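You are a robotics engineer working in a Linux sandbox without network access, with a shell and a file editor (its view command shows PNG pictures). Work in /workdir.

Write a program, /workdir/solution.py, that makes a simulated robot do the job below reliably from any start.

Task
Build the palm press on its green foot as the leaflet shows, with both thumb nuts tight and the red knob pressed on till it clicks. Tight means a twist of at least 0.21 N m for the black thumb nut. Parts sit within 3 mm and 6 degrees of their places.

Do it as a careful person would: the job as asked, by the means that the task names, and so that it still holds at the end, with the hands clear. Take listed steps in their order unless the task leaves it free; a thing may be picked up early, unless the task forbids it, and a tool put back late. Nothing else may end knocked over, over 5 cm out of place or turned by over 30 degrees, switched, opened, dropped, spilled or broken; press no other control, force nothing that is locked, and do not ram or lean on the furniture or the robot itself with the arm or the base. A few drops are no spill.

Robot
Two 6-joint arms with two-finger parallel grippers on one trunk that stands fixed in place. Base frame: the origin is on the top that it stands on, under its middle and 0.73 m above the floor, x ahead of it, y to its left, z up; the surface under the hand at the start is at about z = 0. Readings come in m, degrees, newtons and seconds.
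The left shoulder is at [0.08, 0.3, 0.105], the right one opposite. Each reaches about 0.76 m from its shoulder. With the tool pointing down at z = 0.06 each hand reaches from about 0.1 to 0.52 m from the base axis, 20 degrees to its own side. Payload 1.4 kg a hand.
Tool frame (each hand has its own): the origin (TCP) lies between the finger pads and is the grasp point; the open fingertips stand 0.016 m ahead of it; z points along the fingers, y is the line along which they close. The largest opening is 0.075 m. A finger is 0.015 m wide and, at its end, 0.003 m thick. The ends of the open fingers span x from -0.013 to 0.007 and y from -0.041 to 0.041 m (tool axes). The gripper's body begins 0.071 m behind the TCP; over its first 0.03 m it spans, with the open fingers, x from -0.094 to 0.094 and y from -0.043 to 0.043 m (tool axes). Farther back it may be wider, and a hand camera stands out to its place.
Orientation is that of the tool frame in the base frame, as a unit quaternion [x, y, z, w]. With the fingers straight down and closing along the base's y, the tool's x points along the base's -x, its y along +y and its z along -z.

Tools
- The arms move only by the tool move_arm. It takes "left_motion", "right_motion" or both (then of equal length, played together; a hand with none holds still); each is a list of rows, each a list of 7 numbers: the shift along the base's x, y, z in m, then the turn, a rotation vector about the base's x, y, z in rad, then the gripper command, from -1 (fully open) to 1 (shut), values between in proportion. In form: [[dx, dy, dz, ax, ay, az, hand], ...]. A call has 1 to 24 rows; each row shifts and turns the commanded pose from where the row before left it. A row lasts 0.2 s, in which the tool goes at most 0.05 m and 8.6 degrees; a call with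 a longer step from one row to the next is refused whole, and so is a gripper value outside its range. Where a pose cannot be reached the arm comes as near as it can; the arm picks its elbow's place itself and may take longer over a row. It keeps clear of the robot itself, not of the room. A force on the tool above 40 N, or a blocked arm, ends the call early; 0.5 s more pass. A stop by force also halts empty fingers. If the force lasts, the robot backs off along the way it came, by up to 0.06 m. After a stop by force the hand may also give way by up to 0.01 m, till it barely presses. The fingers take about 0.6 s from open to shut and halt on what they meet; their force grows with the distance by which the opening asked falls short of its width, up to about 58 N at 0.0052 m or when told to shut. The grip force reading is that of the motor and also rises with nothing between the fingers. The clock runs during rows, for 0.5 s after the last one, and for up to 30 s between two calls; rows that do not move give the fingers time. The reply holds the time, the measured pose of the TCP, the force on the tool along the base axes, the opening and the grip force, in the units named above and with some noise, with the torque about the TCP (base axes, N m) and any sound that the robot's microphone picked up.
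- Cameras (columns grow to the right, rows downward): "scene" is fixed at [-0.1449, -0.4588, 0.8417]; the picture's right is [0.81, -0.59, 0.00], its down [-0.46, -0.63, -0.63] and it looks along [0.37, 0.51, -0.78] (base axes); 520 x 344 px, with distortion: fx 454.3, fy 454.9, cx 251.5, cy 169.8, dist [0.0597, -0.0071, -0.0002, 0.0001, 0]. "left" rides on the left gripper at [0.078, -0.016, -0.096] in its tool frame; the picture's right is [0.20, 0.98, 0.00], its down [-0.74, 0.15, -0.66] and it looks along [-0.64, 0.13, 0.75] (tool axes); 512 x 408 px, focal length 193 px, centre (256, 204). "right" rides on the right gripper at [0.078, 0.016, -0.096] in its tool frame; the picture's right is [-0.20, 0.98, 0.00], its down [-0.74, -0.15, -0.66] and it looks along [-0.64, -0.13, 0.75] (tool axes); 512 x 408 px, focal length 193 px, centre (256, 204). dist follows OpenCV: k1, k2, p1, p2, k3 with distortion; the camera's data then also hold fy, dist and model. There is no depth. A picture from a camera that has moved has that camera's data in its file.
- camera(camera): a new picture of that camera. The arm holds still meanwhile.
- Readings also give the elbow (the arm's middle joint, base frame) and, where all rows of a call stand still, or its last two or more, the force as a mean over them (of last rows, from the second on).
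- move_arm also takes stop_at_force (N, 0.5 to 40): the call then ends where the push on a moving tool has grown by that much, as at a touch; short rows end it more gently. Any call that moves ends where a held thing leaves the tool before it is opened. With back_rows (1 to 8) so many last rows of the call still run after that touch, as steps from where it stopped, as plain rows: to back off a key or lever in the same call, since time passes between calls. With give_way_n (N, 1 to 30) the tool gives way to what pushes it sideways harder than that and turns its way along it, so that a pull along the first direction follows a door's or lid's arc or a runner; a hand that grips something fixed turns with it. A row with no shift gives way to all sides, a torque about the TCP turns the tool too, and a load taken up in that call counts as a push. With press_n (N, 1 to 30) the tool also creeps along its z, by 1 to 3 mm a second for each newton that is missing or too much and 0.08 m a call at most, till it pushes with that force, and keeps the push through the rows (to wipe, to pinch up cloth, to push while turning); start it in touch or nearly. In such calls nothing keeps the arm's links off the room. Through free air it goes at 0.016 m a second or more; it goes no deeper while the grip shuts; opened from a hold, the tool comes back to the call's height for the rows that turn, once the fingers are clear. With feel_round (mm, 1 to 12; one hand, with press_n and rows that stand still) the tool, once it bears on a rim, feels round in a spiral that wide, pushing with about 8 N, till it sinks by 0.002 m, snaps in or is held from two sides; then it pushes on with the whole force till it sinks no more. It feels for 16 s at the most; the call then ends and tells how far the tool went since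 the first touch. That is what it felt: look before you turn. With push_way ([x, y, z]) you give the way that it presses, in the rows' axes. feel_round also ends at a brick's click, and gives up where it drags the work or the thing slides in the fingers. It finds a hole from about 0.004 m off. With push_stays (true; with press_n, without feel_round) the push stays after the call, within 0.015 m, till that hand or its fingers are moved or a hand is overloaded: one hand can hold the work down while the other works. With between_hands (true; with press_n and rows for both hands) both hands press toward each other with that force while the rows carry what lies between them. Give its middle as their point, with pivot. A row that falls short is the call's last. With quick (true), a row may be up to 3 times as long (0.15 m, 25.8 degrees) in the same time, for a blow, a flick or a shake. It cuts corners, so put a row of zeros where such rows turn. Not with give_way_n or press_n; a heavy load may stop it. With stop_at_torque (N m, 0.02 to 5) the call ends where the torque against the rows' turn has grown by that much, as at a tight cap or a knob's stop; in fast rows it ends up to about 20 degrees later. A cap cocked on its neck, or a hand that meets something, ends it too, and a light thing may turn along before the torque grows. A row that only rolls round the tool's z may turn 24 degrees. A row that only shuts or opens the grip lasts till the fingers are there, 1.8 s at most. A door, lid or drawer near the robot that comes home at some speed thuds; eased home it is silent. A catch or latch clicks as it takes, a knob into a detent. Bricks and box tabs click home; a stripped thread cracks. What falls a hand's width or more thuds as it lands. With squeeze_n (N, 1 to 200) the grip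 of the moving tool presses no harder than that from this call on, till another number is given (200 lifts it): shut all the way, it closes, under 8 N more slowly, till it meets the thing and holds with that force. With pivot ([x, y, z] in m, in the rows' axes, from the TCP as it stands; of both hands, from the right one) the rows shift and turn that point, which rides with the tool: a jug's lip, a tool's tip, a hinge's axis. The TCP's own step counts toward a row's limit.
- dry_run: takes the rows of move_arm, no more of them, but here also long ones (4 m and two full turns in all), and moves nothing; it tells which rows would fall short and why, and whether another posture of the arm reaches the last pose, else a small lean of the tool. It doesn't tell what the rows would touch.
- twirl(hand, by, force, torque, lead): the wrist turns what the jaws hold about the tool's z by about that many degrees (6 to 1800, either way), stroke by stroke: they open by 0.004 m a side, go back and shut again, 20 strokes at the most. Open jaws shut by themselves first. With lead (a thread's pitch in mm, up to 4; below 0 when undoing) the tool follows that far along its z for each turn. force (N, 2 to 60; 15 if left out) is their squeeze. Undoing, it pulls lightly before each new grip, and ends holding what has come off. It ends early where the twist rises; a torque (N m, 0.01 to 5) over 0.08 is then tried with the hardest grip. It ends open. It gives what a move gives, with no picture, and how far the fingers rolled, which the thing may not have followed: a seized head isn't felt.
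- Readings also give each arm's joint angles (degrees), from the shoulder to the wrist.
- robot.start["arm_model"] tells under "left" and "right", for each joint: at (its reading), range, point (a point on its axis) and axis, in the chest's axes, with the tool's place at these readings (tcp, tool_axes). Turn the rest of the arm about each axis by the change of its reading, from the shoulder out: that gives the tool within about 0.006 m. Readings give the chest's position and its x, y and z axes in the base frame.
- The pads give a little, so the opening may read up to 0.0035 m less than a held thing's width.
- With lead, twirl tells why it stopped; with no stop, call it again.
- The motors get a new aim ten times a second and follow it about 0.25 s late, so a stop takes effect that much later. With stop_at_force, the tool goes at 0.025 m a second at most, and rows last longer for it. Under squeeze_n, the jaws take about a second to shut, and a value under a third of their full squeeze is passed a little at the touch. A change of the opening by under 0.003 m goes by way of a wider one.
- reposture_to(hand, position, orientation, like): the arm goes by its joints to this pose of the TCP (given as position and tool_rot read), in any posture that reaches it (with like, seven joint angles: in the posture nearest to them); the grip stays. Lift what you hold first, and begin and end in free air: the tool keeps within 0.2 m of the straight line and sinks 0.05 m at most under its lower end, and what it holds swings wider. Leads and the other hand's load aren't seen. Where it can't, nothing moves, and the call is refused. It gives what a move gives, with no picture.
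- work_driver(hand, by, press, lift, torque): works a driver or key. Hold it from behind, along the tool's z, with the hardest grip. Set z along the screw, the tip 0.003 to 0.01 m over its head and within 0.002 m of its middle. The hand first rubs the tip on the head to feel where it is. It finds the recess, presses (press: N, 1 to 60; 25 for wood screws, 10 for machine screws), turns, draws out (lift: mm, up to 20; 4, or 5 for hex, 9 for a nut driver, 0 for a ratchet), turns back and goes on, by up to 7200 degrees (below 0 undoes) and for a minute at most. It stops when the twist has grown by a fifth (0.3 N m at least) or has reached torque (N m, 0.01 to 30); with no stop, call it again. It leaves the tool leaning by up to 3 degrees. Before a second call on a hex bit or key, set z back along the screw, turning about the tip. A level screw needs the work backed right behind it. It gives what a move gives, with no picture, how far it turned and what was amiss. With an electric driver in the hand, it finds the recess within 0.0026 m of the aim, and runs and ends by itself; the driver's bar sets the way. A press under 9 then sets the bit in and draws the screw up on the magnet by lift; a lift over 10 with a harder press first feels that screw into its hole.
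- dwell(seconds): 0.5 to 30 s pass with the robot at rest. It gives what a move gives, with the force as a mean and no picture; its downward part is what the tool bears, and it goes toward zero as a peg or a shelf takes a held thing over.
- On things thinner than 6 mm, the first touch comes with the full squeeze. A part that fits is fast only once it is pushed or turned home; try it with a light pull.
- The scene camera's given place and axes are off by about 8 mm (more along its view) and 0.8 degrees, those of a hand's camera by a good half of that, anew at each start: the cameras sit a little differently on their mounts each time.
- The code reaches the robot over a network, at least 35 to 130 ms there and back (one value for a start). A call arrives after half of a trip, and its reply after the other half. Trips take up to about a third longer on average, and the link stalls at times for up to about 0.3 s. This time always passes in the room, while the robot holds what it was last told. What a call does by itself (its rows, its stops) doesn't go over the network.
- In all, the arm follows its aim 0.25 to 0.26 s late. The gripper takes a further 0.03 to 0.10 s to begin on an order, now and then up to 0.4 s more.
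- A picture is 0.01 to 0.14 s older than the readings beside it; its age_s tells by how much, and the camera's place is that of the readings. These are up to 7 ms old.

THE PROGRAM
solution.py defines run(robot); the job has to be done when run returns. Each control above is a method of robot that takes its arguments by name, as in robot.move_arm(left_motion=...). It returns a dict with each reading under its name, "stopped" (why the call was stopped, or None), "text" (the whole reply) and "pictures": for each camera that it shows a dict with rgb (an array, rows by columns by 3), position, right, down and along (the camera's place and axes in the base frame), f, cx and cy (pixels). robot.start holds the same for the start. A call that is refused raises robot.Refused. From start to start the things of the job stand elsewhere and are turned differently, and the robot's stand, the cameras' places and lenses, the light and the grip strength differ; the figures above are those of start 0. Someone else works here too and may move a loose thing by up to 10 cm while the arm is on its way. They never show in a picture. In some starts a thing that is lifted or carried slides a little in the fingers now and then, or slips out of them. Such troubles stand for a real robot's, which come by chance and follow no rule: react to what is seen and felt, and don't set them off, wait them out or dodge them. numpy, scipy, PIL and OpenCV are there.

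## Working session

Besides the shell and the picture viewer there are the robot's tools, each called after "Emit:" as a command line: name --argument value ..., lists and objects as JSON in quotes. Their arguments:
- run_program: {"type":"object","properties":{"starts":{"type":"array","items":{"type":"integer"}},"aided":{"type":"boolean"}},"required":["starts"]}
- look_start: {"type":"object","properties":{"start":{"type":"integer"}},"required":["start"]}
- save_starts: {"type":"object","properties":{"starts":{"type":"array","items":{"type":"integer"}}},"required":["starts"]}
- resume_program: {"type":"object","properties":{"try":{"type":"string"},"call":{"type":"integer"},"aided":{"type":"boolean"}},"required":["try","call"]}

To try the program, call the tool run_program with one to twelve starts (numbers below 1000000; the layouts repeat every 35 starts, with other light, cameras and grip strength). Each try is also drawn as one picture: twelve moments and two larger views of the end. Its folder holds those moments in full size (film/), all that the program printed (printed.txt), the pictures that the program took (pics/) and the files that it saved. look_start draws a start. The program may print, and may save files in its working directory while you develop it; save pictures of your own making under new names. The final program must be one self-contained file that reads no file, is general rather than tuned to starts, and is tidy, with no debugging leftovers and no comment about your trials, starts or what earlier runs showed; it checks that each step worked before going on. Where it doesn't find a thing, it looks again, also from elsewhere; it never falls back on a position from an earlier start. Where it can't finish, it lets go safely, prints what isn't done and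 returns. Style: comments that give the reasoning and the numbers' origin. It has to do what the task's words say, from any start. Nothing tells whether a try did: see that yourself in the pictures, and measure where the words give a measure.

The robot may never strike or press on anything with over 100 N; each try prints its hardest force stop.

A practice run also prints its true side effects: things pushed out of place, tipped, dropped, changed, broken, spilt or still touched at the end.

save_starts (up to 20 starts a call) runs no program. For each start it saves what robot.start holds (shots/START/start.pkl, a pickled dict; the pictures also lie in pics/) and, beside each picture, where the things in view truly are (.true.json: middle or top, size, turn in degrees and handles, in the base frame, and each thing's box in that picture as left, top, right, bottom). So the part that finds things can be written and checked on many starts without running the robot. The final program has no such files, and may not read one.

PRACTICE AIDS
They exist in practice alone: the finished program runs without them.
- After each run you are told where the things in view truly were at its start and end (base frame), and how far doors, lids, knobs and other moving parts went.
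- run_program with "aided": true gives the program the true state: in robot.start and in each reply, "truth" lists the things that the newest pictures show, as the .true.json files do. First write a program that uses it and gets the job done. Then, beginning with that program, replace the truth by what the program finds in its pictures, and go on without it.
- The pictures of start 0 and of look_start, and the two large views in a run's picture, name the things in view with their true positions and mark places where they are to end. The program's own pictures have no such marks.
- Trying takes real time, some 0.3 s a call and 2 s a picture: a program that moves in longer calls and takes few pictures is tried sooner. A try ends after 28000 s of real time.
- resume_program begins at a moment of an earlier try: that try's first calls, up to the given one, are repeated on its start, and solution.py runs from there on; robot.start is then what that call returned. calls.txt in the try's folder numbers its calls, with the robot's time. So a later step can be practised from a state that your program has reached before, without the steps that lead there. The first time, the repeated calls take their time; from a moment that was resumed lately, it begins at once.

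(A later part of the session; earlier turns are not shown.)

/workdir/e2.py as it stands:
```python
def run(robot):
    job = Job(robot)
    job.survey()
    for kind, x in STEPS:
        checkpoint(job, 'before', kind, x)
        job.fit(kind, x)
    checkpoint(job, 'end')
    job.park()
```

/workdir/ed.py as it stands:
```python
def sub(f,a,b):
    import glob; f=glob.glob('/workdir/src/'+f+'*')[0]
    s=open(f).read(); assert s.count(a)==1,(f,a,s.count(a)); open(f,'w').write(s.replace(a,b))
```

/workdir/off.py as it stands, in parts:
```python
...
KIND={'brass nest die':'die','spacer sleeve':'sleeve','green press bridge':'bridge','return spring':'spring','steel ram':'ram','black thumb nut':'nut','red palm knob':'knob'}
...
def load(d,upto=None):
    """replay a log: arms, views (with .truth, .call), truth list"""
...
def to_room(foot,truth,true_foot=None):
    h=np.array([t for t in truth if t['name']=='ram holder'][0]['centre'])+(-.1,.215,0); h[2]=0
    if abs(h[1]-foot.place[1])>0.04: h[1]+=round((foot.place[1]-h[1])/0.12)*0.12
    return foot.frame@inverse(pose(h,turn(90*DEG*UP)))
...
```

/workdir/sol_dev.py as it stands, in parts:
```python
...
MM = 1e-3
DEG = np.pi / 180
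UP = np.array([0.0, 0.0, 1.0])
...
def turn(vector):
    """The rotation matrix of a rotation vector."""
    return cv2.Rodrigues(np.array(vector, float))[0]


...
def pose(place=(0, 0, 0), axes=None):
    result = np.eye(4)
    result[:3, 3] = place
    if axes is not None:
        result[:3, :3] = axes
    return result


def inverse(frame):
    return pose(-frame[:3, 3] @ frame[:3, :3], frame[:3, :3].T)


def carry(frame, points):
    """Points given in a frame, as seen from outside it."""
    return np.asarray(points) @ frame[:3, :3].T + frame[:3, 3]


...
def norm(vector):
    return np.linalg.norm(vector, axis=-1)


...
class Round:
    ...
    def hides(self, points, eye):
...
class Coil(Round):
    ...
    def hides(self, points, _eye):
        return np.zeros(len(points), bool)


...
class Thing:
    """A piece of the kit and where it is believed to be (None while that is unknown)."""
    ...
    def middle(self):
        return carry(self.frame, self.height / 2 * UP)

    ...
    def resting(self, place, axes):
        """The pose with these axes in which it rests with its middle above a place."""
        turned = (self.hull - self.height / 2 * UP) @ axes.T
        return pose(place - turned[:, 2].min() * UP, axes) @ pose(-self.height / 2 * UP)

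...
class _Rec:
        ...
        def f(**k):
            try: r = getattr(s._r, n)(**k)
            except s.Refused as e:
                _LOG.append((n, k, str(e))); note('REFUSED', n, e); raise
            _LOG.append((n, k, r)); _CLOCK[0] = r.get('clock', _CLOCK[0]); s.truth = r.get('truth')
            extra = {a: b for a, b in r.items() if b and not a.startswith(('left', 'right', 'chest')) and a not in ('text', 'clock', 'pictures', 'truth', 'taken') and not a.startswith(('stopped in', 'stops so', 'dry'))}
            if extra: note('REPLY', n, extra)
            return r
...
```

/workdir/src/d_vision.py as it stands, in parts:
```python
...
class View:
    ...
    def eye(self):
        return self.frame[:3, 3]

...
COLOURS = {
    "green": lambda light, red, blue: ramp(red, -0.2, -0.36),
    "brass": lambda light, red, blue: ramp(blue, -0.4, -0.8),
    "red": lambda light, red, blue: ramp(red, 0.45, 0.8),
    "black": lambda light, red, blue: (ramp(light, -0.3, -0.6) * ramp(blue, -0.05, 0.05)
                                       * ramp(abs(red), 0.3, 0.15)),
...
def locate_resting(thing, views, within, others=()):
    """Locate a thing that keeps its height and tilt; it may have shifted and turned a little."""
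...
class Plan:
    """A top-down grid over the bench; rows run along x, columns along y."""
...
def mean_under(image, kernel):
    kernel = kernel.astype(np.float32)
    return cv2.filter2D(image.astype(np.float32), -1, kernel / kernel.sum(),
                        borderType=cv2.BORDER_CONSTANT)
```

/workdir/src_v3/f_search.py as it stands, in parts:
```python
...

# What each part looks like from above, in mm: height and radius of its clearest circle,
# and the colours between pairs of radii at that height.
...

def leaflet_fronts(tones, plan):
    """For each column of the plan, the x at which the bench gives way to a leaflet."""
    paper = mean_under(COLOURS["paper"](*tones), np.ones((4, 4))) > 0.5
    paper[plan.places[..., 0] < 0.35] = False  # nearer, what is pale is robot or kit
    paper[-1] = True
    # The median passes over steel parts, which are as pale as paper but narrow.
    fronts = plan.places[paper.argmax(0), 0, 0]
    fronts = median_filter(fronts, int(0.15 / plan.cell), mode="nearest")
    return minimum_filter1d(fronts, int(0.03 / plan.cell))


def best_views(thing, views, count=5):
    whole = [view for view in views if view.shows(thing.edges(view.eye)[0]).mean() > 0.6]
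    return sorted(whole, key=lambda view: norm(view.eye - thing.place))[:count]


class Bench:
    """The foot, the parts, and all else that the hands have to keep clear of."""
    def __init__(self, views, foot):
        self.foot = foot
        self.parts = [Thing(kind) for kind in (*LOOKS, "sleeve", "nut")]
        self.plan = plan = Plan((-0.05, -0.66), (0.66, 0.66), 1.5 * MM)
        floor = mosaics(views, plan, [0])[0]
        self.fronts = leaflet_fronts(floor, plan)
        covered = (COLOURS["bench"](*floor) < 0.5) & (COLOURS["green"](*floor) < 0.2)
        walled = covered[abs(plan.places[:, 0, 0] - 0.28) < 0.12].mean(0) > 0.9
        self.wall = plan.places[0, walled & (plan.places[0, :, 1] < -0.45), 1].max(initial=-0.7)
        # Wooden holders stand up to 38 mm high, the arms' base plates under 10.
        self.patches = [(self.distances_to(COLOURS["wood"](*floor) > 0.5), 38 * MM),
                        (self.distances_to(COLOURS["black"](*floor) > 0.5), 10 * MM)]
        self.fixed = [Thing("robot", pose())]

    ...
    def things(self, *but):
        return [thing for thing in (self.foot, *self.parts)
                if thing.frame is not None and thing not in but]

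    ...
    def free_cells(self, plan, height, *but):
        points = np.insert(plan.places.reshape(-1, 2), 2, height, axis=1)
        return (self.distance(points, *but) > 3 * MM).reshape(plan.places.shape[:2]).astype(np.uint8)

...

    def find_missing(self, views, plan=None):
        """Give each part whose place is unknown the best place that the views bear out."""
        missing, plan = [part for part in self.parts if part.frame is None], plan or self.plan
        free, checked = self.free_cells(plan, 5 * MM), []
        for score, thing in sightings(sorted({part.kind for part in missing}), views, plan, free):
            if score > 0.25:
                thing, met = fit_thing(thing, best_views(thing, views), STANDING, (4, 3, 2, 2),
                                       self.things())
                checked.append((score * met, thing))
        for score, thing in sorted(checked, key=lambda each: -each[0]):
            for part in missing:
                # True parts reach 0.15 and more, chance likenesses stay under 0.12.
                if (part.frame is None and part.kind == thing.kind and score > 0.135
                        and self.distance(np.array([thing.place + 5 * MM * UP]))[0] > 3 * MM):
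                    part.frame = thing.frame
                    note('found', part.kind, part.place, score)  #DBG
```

View /workdir/tmp/m.png

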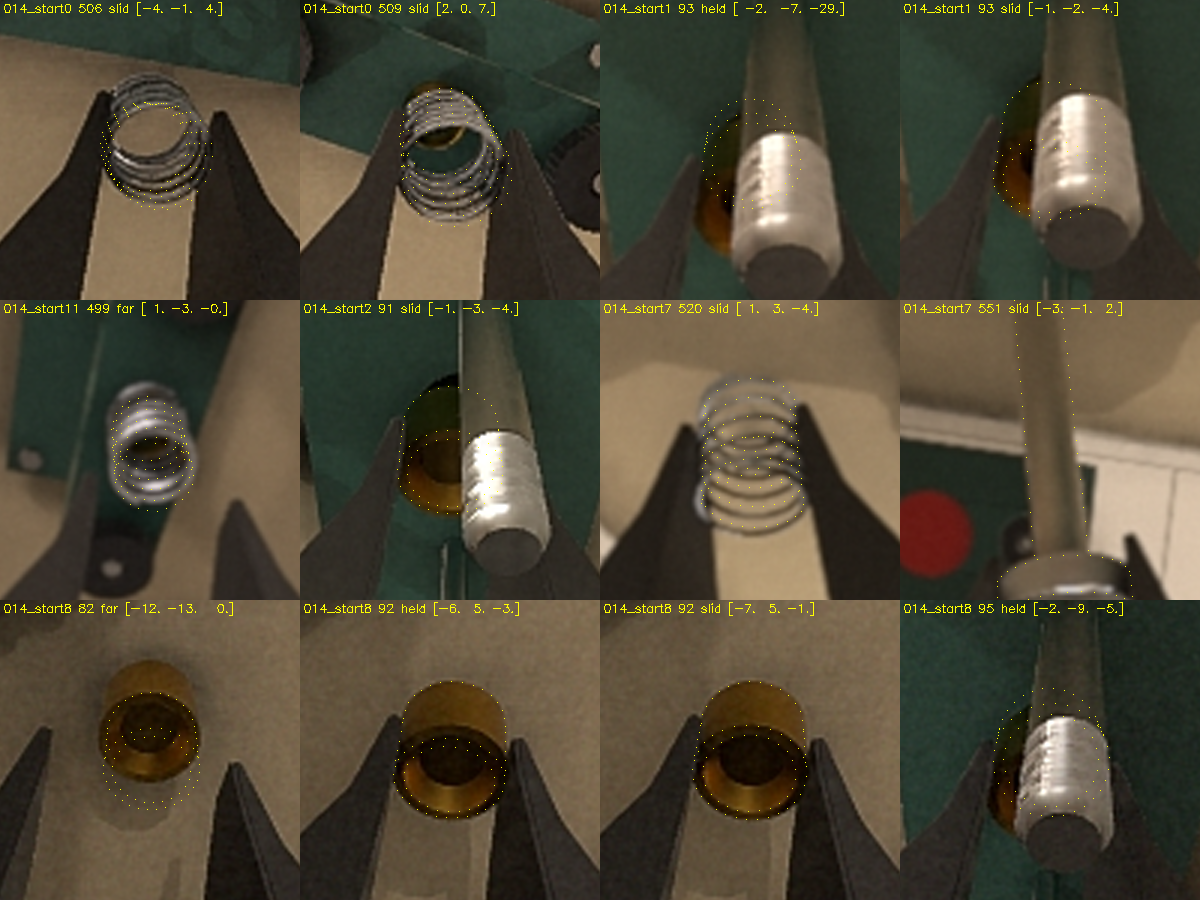

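```bash
cd /workdir && export OMP_NUM_THREADS=1 OPENBLAS_NUM_THREADS=1 && python3 - <<'E'
from ed import sub
s=open('src/f_search.py').read(); a=s.index('# What each part looks'); b=s.index('def leaflet_fronts')
s=s[:a]+'''# Each part's colour from above, and the tilts about its x axis at which it can come to rest.
LOOKS = {"bridge": ("green", (0, 180)), "die": ("brass", (0, 90, 180)),
         "knob": ("red", (0, 59.5, 90, 180)), "nut": ("black", (0, 90, 180)),
         "sleeve": ("steel", (0, 90)), "ram": ("steel", (0, 84.3)), "spring": ("steel", (0, 90))}


def mosaics(views, plan, layers):
    """For each colour and height, the share of the views that see that colour at each cell.

    Steep and near views count most. Only what truly lies at the height gets them all.
    """
    sums = np.zeros((len(layers), *plan.places.shape[:2], 2), np.float32)
    for view in views:
        rows, columns = np.indices(view.clear.shape)
        rays = np.dstack([columns - view.centre[0], rows - view.centre[1], view.focus + 0 * rows])
        steep = np.maximum(-rays @ view.frame[2, :3] / norm(rays), 0)
        weight, tones = (view.clear * steep ** 4 / view.eye[2] ** 2).astype(np.float32), view.tones()
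        lens = np.array([[view.focus, 0, view.centre[0]], [0, view.focus, view.centre[1]], UP])
        for total, (colour, height) in zip(sums, layers):
            cells = [[0, plan.cell, plan.least[0]], [plan.cell, 0, plan.least[1]], height * UP, UP]
            total += cv2.warpPerspective(
                np.dstack([COLOURS[colour](*tones) * weight, weight]),
                lens @ inverse(view.frame)[:3] @ cells, total.shape[1::-1],
                flags=cv2.INTER_LINEAR | cv2.WARP_INVERSE_MAP)
    return sums[..., 0] / (sums[..., 1] + 1e-3)


def sightings(thing, shares, plan, free):
    """Poses in which a thing, given resting at the origin, would fill a patch of its colour."""
    flat, scores = Thing(thing.kind, thing.frame), []
    headings = DEG * np.arange(0, 360, 360 if thing.looks_round else 10)
    for heading in headings:
        outline = carry(pose(axes=turn(heading * UP)) @ flat.frame, flat.hull)[:, 1::-1] / plan.cell
        half = int(abs(outline).max() + 10 * MM / plan.cell)
        inside = cv2.fillConvexPoly(np.zeros((2 * half + 1,) * 2, np.uint8),
                                    cv2.convexHull(np.rint(outline + half).astype(np.int32)), 1)
        beyond = plan.cell * cv2.distanceTransform(1 - inside, cv2.DIST_L2, 5)
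        scores.append(mean_under(shares, inside)
                      - 0.7 * mean_under(shares, (beyond > 3 * MM) & (beyond < 9 * MM)))
    scores = np.array(scores) * free
    for _ in range(5):
        heading, *cell = np.unravel_index(scores.argmax(), scores.shape)
        if scores.max() < 0.15:
            break
        place = plan.places[tuple(cell)]
        for end in (0,) if thing.looks_round or thing.kind == "bridge" else (0, np.pi):
            yield scores.max(), pose([*place, 0], turn((headings[heading] + end) * UP)) @ thing.frame
        scores[:, norm(plan.places - place) < 15 * MM] = 0


'''+s[b:]
a=s.index('    def find_missing')
s=s[:a]+'''    def find_missing(self, views, fallen):
        """Give each part whose place is unknown the best pose that the views bear out.

        Parts stand upright on the bench; one that has fallen may also lie, or be on the foot.
        """
        missing, plan = [part for part in self.parts if part.frame is None], self.plan
        floors = {0: self.free_cells(plan, 5 * MM)}
        if fallen:
            floors[18 * MM] = self.free_cells(plan, 27 * MM) & (
                self.free_cells(plan, 5 * MM, self.foot) > floors[0])
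        guesses, layers = [], []
        for kind, floor in itertools.product(sorted({part.kind for part in missing}), floors):
            colour, tilts = LOOKS[kind]
            for tilt in tilts if fallen else [0]:
                thing = Thing(kind)
                thing.frame = thing.resting(floor * UP, turn([tilt * DEG, 0, 0]))
                hull = carry(thing.frame, thing.hull)
                guesses.append((thing, floors[floor]))
                layers.append((colour, np.median(hull[~thing.hides(hull, 0.3 * UP), 2])))
        checked = []
        for (guess, free), shares in zip(guesses, mosaics(views, plan, layers)):
            for share, frame in sightings(guess, shares, plan, free):
                thing = Thing(guess.kind, frame)
                thing.frame, met = locate_resting(thing, best_views(thing, views), 7 * MM, self.things())
                checked.append((met, share, thing))
        return checked


'''
open('src/f_search.py','w').write(s)
sub('f','''def leaflet_fronts(tones, plan):''','''def leaflet_fronts(shares, plan):''')
sub('f','''mean_under(COLOURS["paper"](*tones), np.ones((4, 4)))''','''mean_under(shares, np.ones((3, 3)))''')
sub('f','''        self.plan = plan = Plan((-0.05, -0.66), (0.66, 0.66), 1.5 * MM)
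        floor = mosaics(views, plan, [0])[0]
        self.fronts = leaflet_fronts(floor, plan)
        covered = (COLOURS["bench"](*floor) < 0.5) & (COLOURS["green"](*floor) < 0.2)
''','''        self.plan = plan = Plan((-0.06, -0.8), (0.66, 0.7), 2 * MM)
        paper, bare, green, wood, black = mosaics(
            views, plan, [(colour, 0) for colour in ("paper", "bench", "green", "wood", "black")])
        self.fronts = leaflet_fronts(paper, plan)
        covered = (bare < 0.5) & (green < 0.2)
''')
sub('f','''COLOURS["wood"](*floor) > 0.5''','wood > 0.5')
sub('f','''COLOURS["black"](*floor) > 0.5''','black > 0.5')
sub('f','max(initial=-0.7)','max(initial=-0.8)')
E
python3 build.py x e2.py; cat > t17.py <<'E'
from off import *
for s in map(int,sys.argv[1:]):
    arms,views,foot,truth=pickle.load(open('tmp/S%d.pkl'%s,'rb')); foot=Thing('foot',foot.frame); T=to_room(foot,truth)
    t0=time.time(); b=Bench(views,foot); C=b.find_missing(views,False); out=[]
    for met,share,th in C:
        e=min([norm(carry(T,t['centre'])[:2]-th.middle[:2]) for t in truth if KIND.get(t['name'])==th.kind]+[1])
        out.append((s,th.kind,met,share,e,th.middle))
    pickle.dump((out,b.wall-foot.place[1],b.fronts,[p[0]==0 for p in b.patches],time.time()-t0),open('tmp/F%d.pkl'%s,'wb'))
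E
(python3 t17.py $(seq 0 17) & python3 t17.py $(seq 18 34); wait); cat > t18.py <<'E'
from off import *
F=[pickle.load(open('tmp/F%d.pkl'%s,'rb')) for s in range(35)]
print('wall',np.round([f[1] for f in F],2),'time',np.mean([f[4] for f in F]))
A=sum([f[0] for f in F],[])
for k in LOOKS:
    t=[a for a in A if a[1]==k and a[4]<.006]; f=sorted([a for a in A if a[1]==k and a[4]>=.006],key=lambda a:-a[2])
    print(k,len({(a[0],tuple((a[5]*20).round())) for a in t}),'met',np.percentile([a[2] for a in t],[0,10,50]).round(2),'share',np.percentile([a[3] for a in t],[0,10,50]).round(2),'err',np.percentile([a[4]/MM for a in t],[50,100]).round(1))
    for a in f[:5]: print('    false',a[0],'%.2f %.2f %.3f'%a[2:5],a[5].round(2))
E
python3 t18.py
```

```text
wall [-0.62 -0.61 -0.61 -0.62 -0.61 -0.61 -0.61 -0.62 -0.61 -0.61 -0.61 -0.61 -0.61 -0.61 -0.61 -0.61 -0.61 -0.62 -0.61 -0.64 -0.61 -0.61 -0.61 -0.51 -0.61 -0.61 -0.61 -0.62 -0.61 -0.61 -0.62 -0.61 -0.62
 -0.61 -0.61] time 6.481416640962873
bridge 34 met [0.27 0.49 0.53] share [0.58 0.64 0.68] err [0.6 4.2]
    false 8 0.50 0.69 0.023 [0.11 0.09 0.01]
    false 15 0.28 0.58 0.010 [ 0.16 -0.04  0.01]
    false 14 0.28 0.51 0.008 [ 0.16 -0.1   0.01]
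    false 21 0.28 0.58 0.007 [ 0.12 -0.14  0.01]
    false 24 0.27 0.57 0.015 [0.18 0.02 0.01]
die 34 met [0.1  0.19 0.46] share [0.16 0.17 0.66] err [0.9 5.9]
    false 8 0.50 0.68 0.022 [0.37 0.11 0.01]
    false 8 0.35 0.19 0.019 [0.37 0.11 0.01]
    false 15 0.26 0.19 0.323 [ 0.15 -0.03  0.01]
    false 29 0.25 0.19 0.265 [ 0.25 -0.14  0.01]
    false 26 0.25 0.22 0.167 [0.16 0.05 0.01]
knob 36 met [0.14 0.29 0.56] share [0.32 0.37 0.77] err [0.5 5.9]
    false 8 0.59 0.78 0.022 [ 0.33 -0.18  0.01]
    false 6 0.25 0.34 0.012 [ 0.26 -0.3   0.01]
    false 8 0.25 0.29 0.025 [ 0.32 -0.18  0.01]
    false 10 0.25 0.35 0.010 [ 0.35 -0.24  0.01]
    false 5 0.25 0.30 0.008 [ 0.25 -0.14  0.01]
nut 68 met [0.44 0.49 0.55] share [0.65 0.76 0.81] err [0.5 1.2]
    false 8 0.59 0.84 0.022 [0.27 0.32 0.01]
    false 8 0.56 0.82 0.022 [0.4  0.26 0.01]
    false 23 0.27 0.51 0.375 [0.26 0.18 0.01]
    false 23 0.16 0.58 0.652 [0.01 0.51 0.01]
    false 23 0.15 0.47 0.672 [0.01 0.53 0.01]
sleeve 61 met [0.28 0.37 0.42] share [0.61 0.67 0.72] err [0.5 1.9]
    false 8 0.45 0.65 0.022 [0.2  0.37 0.04]
    false 8 0.41 0.71 0.021 [0.27 0.15 0.04]
    false 34 0.15 0.64 0.326 [ 0.4  -0.23  0.04]
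    false 1 0.15 0.56 0.191 [ 0.32 -0.03  0.04]
    false 24 0.13 0.59 0.337 [ 0.32 -0.2   0.04]
ram 32 met [0.28 0.32 0.38] share [0.69 0.76 0.83] err [0.5 1.1]
    false 8 0.33 0.75 0.022 [ 0.39 -0.03  0.05]
    false 30 0.10 0.60 0.586 [-0.05  0.5   0.05]
    false 18 0.09 0.55 0.569 [-0.04  0.69  0.05]
    false 2 0.09 0.57 0.583 [-0.04  0.41  0.05]
    false 22 0.08 0.59 0.497 [-0.05  0.44  0.05]
spring 3 met [0.16 0.17 0.18] share [0.56 0.56 0.57] err [0.7 1.3]
    false 21 0.20 0.56 0.465 [0.33 0.39 0.01]
    false 32 0.18 0.56 0.590 [0.33 0.43 0.01]
    false 31 0.17 0.59 0.728 [0.33 0.59 0.01]
    false 25 0.17 0.59 0.312 [0.31 0.58 0.01]
    false 19 0.17 0.60 0.565 [0.28 0.54 0.01]
```

```bash
cd /workdir && ls && wc -l src/*
```

```text
build.py
c1.py
c2.py
c3.py
c4.py
c5.py
c6.py
cov.py
cov2.py
dev.py
e1.py
e2.py
e3.py
e4.py
e5.py
e6.py
e7.py
ed.py
f1.py
fr.py
fr2.py
kin.py
lay.py
lay2.py
lay3.py
lib0.py
mont.py
n.sh
off.py
p1.py
pics
runs
shots
sol_dev.py
solution.py
src
src_v1
src_v2
src_v3
start0
t1.py
t10.py
t11.py
t12.py
t13.py
t14.py
t15.py
t16.py
t17.py
t18.py
t2.py
t3.py
t4.py
t5.py
t6.py
t7.py
t8.py
t9.py
tmp
tx.py
   97 src/a_geometry.py
  231 src/b_shapes.py
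  211 src/c_arm.py
  293 src/d_vision.py
  188 src/e_calibration.py
  170 src/f_search.py
  166 src/g_motion.py
  187 src/h_grasp.py
  360 src/i_job.py
 1903 total
```

```bash
cd /workdir && cat src/a_geometry.py src/b_shapes.py
```

```text
"""Build the palm press: die, two sleeves, bridge, two thumb nuts, spring, ram, knob.

The fits are about half a millimetre wide, while the arms are soft, sticky and read
several degrees wrong. So each arm first calibrates itself by looking at the foot, the
parts are found in those same pictures, and every part is measured again by the hand's
camera before it is gripped and before it is put in.

Units are m, rad, N and s. A pose is a 4 x 4 matrix. "The room" is the base frame, pinned
to the foot where that was first seen.
"""
import collections
import contextlib
import functools
import itertools

import cv2
import numpy as np
from scipy.ndimage import median_filter, minimum_filter1d
from scipy.spatial.transform import Rotation

MM = 1e-3
DEG = np.pi / 180
UP = np.array([0.0, 0.0, 1.0])


class Failed(Exception):
    """A step did not work out; the text says what was seen or felt."""


# ---------------------------------------------------------------- geometry

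def turn(vector):
    """The rotation matrix of a rotation vector."""
    return cv2.Rodrigues(np.array(vector, float))[0]


def turn_of(matrix):
    """The rotation vector of a rotation matrix or a pose."""
    return Rotation.from_matrix(matrix[:3, :3]).as_rotvec()


def pose(place=(0, 0, 0), axes=None):
    result = np.eye(4)
    result[:3, 3] = place
    if axes is not None:
        result[:3, :3] = axes
    return result


def inverse(frame):
    return pose(-frame[:3, 3] @ frame[:3, :3], frame[:3, :3].T)


def carry(frame, points):
    """Points given in a frame, as seen from outside it."""
    return np.asarray(points) @ frame[:3, :3].T + frame[:3, 3]


def step(six):
    """The pose of a shift and a rotation vector."""
    return pose(six[:3], turn(six[3:]))


def step_between(first, second):
    """The six numbers for which first @ step(six) is second."""
    change = inverse(first) @ second
    return np.r_[change[:3, 3], turn_of(change)]


def step_outside(frame):
    """The matrix that restates a small step of a frame as a step outside it."""
    axes = frame[:3, :3]
    return np.block([[axes, np.cross(frame[:3, 3], axes.T).T], [0 * axes, axes]])


def raised(frame, height):
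    return pose(height * UP) @ frame


def spun(frame, angle):
    return frame @ pose(axes=turn(angle * UP))


def blend(first, second, share):
    return first @ step(share * step_between(first, second))


def norm(vector):
    return np.linalg.norm(vector, axis=-1)


def hand_axes(heading, tilt, lean=0.0):
    """Fingers down, swung forward by tilt toward the heading, and sideways by lean."""
    return (turn(heading * UP) @ turn([lean, 0, 0]) @ turn([0, -tilt, 0])
            @ np.diag([-1.0, 1.0, -1.0]))


# ---------------------------------------------------------------- shapes

def line_points(start, end, count):
    """Points along a line, each with the line's direction."""
    start, end = np.array(start, float), np.array(end, float)
    shares = np.arange(1, count + 1)[:, None] / (count + 1)
    return np.c_[start + shares * (end - start),
                 np.tile((end - start) / norm(end - start), (count, 1))]


def circle_points(x, y, z, radius):
    """Points round a level circle, about 2.5 mm apart, each with its tangent."""
    angle = np.linspace(0, 2 * np.pi, max(12, int(radius / 0.4 / MM)), endpoint=False)
    cos, sin = np.cos(angle), np.sin(angle)
    return np.c_[x + radius * cos, y + radius * sin, z + 0 * cos, -sin, cos, 0 * cos]


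def slab(starts, ways, low, high):
    """Where rays enter and leave the space between two values of one coordinate."""
    one, other = (low - starts) / ways, (high - starts) / ways
    return np.minimum(one, other), np.maximum(one, other)


def outside_distance(*beyond):
    """Signed distance from a solid, given how far points lie beyond each pair of faces."""
    beyond = np.array(beyond)
    return np.sqrt(np.square(np.maximum(beyond, 0)).sum(0)) + np.minimum(beyond.max(0), 0)


SKIN = 0.15 * MM  # solids shrink by this in sight tests, so as not to hide their own edges


class Round:
    """An upright cylinder, given in mm, with a bore that shows as a circle on its top."""

    def __init__(self, radius, low, high, bore=0, x=0, y=0):
        self.radius, self.low, self.high, self.bore, self.x, self.y = (
            MM * np.array([radius, low, high, bore, x, y]))

    def edges(self, eye):
        x, y, radius = self.x, self.y, self.radius
        found = [circle_points(x, y, z, radius) for z in (self.low, self.high)]
        if self.bore:
            found.append(circle_points(x, y, self.high, self.bore))
        facing = np.arctan2(eye[1] - y, eye[0] - x)
        aside = np.arccos(radius / max(np.hypot(eye[0] - x, eye[1] - y), radius))
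        count = max(2, int((self.high - self.low) / (3.5 * MM)))
        for angle in (facing - aside, facing + aside):
            at = x + radius * np.cos(angle), y + radius * np.sin(angle)
            found.append(line_points((*at, self.low), (*at, self.high), count))
        return np.vstack(found)

    def hides(self, points, eye):
        ways = eye - points + 1e-12
        enter, leave = slab(points[:, 2], ways[:, 2], self.low + SKIN, self.high - SKIN)
        off, ways = points[:, :2] - (self.x, self.y), ways[:, :2]
        a, b = (ways * ways).sum(1), (off * ways).sum(1)
        c = (off * off).sum(1) - (self.radius - SKIN) ** 2
        root = np.sqrt(np.maximum(b * b - a * c, 0))
        enter, leave = np.maximum(enter, (-b - root) / a), np.minimum(leave, (root - b) / a)
        return np.minimum(leave, 1) > np.maximum(enter, 0)

    def beside(self, x, y):
        return [np.hypot(x - self.x, y - self.y) - self.radius]


class Coil(Round):
    """A spring, seen as the middle line of its wire: six turns, with half a turn flat at each end."""

    def edges(self, _eye):
        turns = np.linspace(0, 6, 150)
        heights = np.interp(turns, (0.5, 5.5), (self.low + 0.8 * MM, self.high - 0.8 * MM))
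        around = (self.radius + self.bore) / 2 * np.exp(2j * np.pi * turns)
        points = np.c_[around.real, around.imag, heights]
        tangents = np.gradient(points, axis=0)
        return np.c_[points, tangents / norm(tangents)[:, None]]

    def hides(self, points, _eye):
        return np.zeros(len(points), bool)


class Block:
    """An upright box about the z axis, given in mm by its half sizes and two heights."""

    def __init__(self, half_x, half_y, low, high):
        self.half_x, self.half_y, self.low, self.high = MM * np.array([half_x, half_y, low, high])

    def edges(self, _eye):
        corners = np.array([(1, 1), (-1, 1), (-1, -1), (1, -1)]) * (self.half_x, self.half_y)
        found = []
        for one, other in zip(corners, np.roll(corners, 1, 0)):
            count = int(norm(one - other) / (4 * MM))
            found += [line_points((*one, z), (*other, z), count) for z in (self.low, self.high)]
            found.append(line_points((*one, self.low), (*one, self.high), 3))
        return np.vstack(found)

    def hides(self, points, eye):
        enter, leave = slab(points, eye - points + 1e-12,
                            np.array([-self.half_x, -self.half_y, self.low]) + SKIN,
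                            np.array([self.half_x, self.half_y, self.high]) - SKIN)
        return np.minimum(leave.min(1), 1) > np.maximum(enter.max(1), 0)

    def beside(self, x, y):
        return [abs(x) - self.half_x, abs(y) - self.half_y]


# The kit's dimensions, measured photogrammetrically. Each origin is the middle of the
# underside. Foot and bridge are long along their x.
SHAPES = {
    "foot": [Block(84.9, 44.9, 0.6, 17.9), Round(13.2, 17.8, 17.9)]
    + [Round(3.7, 17.9, 108.3, x=x) for x in (-50, 50)]
    + [Round(3.9, 108.3, 122.4, x=x) for x in (-50, 50)]
    + [Round(5.1, 17.9, 22.1, x=x, y=y) for x in (-74.1, 74.1) for y in (-33, 33)],
    "die": [Round(12.6, 0.4, 20.2, bore=10.3)],
    "sleeve": [Round(11, 0.4, 75, bore=4.5)],
    "bridge": [Block(67.9, 18, 0.4, 16), Round(8.8, 16, 24.2, bore=6.6)]
    + [Round(4.2, 15.9, 16, x=x) for x in (-50, 50)],
    "nut": [Round(14.7, 5.3, 14.8, bore=3.9), Round(8, 0.4, 5.3)],
    "spring": [Coil(11.7, 0, 30, bore=10.3)],
    "ram": [Round(5.8, 0.4, 82.2), Round(14, 82.2, 89.6), Round(4.9, 89.6, 100.4)],
    "knob": [Round(11.2, 0.4, 16.3), Round(20.8, 16.3, 25.2)],
    "press": [Block(68, 20, 0, 124)],  # the room that the built press takes
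    # The camera mast and the arms' turrets, as wide as dry_run keeps a hand away from them.
    "robot": [Round(55, 0, 65), Round(25, 65, 900)]
    + [Round(radius, 0, high, x=60, y=y) for radius, high in ((78, 100), (56, 165))
       for y in (-300, 300)],
}


class Thing:
    """A piece of the kit and where it is believed to be (None while that is unknown)."""

    def __init__(self, kind, frame=None):
        self.kind, self.frame, self.solids = kind, frame, SHAPES[kind]
        self.hull = np.vstack([solid.edges(UP)[:, :3] for solid in self.solids])
        self.height, self.reach = self.hull[:, 2].max(), norm(self.hull).max()
        self.wire = isinstance(self.solids[0], Coil)
        self.fitted = False
        self.lost_near = None

    @property
    def place(self):
        return self.frame[:3, 3]

    @property
    def upright(self):
        return self.frame[2, 2] > np.cos(15 * DEG)

    @property
    def looks_round(self):
        return self.kind not in ("bridge", "foot") and abs(self.frame[2, 2]) > np.cos(15 * DEG)

    @property
    def middle(self):
        return carry(self.frame, self.height / 2 * UP)

    @property
    def top(self):
        return carry(self.frame, self.hull)[:, 2].max()

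    def resting(self, place, axes):
        """The pose with these axes in which it rests with its middle above a place."""
        turned = (self.hull - self.height / 2 * UP) @ axes.T
        return pose(place - turned[:, 2].min() * UP, axes) @ pose(-self.height / 2 * UP)

    def edges(self, eye):
        """Points on the edges and outlines as seen from the eye, and their tangents."""
        eye = carry(inverse(self.frame), eye)
        found = np.vstack([solid.edges(eye) for solid in self.solids])
        return carry(self.frame, found[:, :3]), found[:, 3:] @ self.frame[:3, :3].T

    def hides(self, points, eye):
        back = inverse(self.frame)
        points, eye = carry(back, points), carry(back, eye)
        return np.any([solid.hides(points, eye) for solid in self.solids], axis=0)

    def distance(self, points):
        """The hands come from above, so all that lies under an upright solid counts as in it."""
        x, y, z = carry(inverse(self.frame), points).T
        under = np.inf if self.upright else 0
        return np.min([outside_distance(*solid.beside(x, y),
                                        np.maximum(z - solid.high, solid.low - under - z))
                       for solid in self.solids], axis=0)


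WIDEST = 0.075
PAD = MM * np.array([-2, 0, 6])  # the middle of the pads' ends, in the tool frame
# A finger is a blade. Its sections in mm, measured with the other hand's camera:
# tool z, least and greatest tool x, and thickness outward from the pad.
FINGER_SECTIONS = MM * np.array([(15.7, -6.3, 5.4, 3.0), (-12, -30, 6, 7.6), (-30, -46, 6, 15.2),
                                 (-44, -66, 6, 21), (-52, -92, 6, 24), (-71, -92, 6, 25)])
# Straight stretches of a finger's outline in its own camera: (x, from the pad, z) in mm.
FINGER_OUTLINE = [((5.39, 0, 15.63), (5.39, 3.04, 15.63), 1),
                  ((5.39, 3.04, 15.63), (5.94, 7.62, -12.02), 10),
                  ((5.94, 7.62, -12.02), (6.03, 23.74, -50.69), 16),
                  ((-6.28, 0, 15.62), (-45.47, 1.78, -30.0), 14)]


def hand_pieces(opening):
    """Fingers, slide plate and motor as convex pieces, 2 x 2 x 2 corners in the tool frame."""
    pieces = []
    for side in (-1, 1):
        rings = [[[(x, side * (opening / 2 + y), z) for x in (least, most)] for y in (0, thick)]
                 for z, least, most, thick in FINGER_SECTIONS]
        pieces += [np.array(pair) for pair in zip(rings, rings[1:])]
    return pieces + [box_corners((-94, 6), (-43, 43), (-88, -71)),
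                     box_corners((-73, -15), (-29, 29), (-195, -88))]


def box_corners(xs, ys, zs):
    return MM * np.array(list(itertools.product(xs, ys, zs)), float).reshape(2, 2, 2, 3)


@functools.lru_cache(maxsize=32)
def hand_surface(opening):
    """Points on the whole hand with its camera, too close for a stud to pass between them."""
    rails = box_corners((-94, 6), (-43, 43), (-71, -58))
    camera = box_corners((70, 102), (-38, 38), (-127, -90))
    bracket = box_corners((-15, 70), (-22, 22), (-122, -105))
    found = []
    for corners in hand_pieces(opening) + [rails, camera, bracket]:
        for axis in range(3):
            first, second = np.moveaxis(corners, axis, 0)
            count = int(norm(second - first).max() / (8 * MM)) + 2
            corners = np.linspace(first, second, count, axis=axis)
        outer = np.ones(corners.shape[:3], bool)
        outer[1:-1, 1:-1, 1:-1] = False
        found.append(corners[outer])
    return np.unique(np.vstack(found).round(4), axis=0)
```

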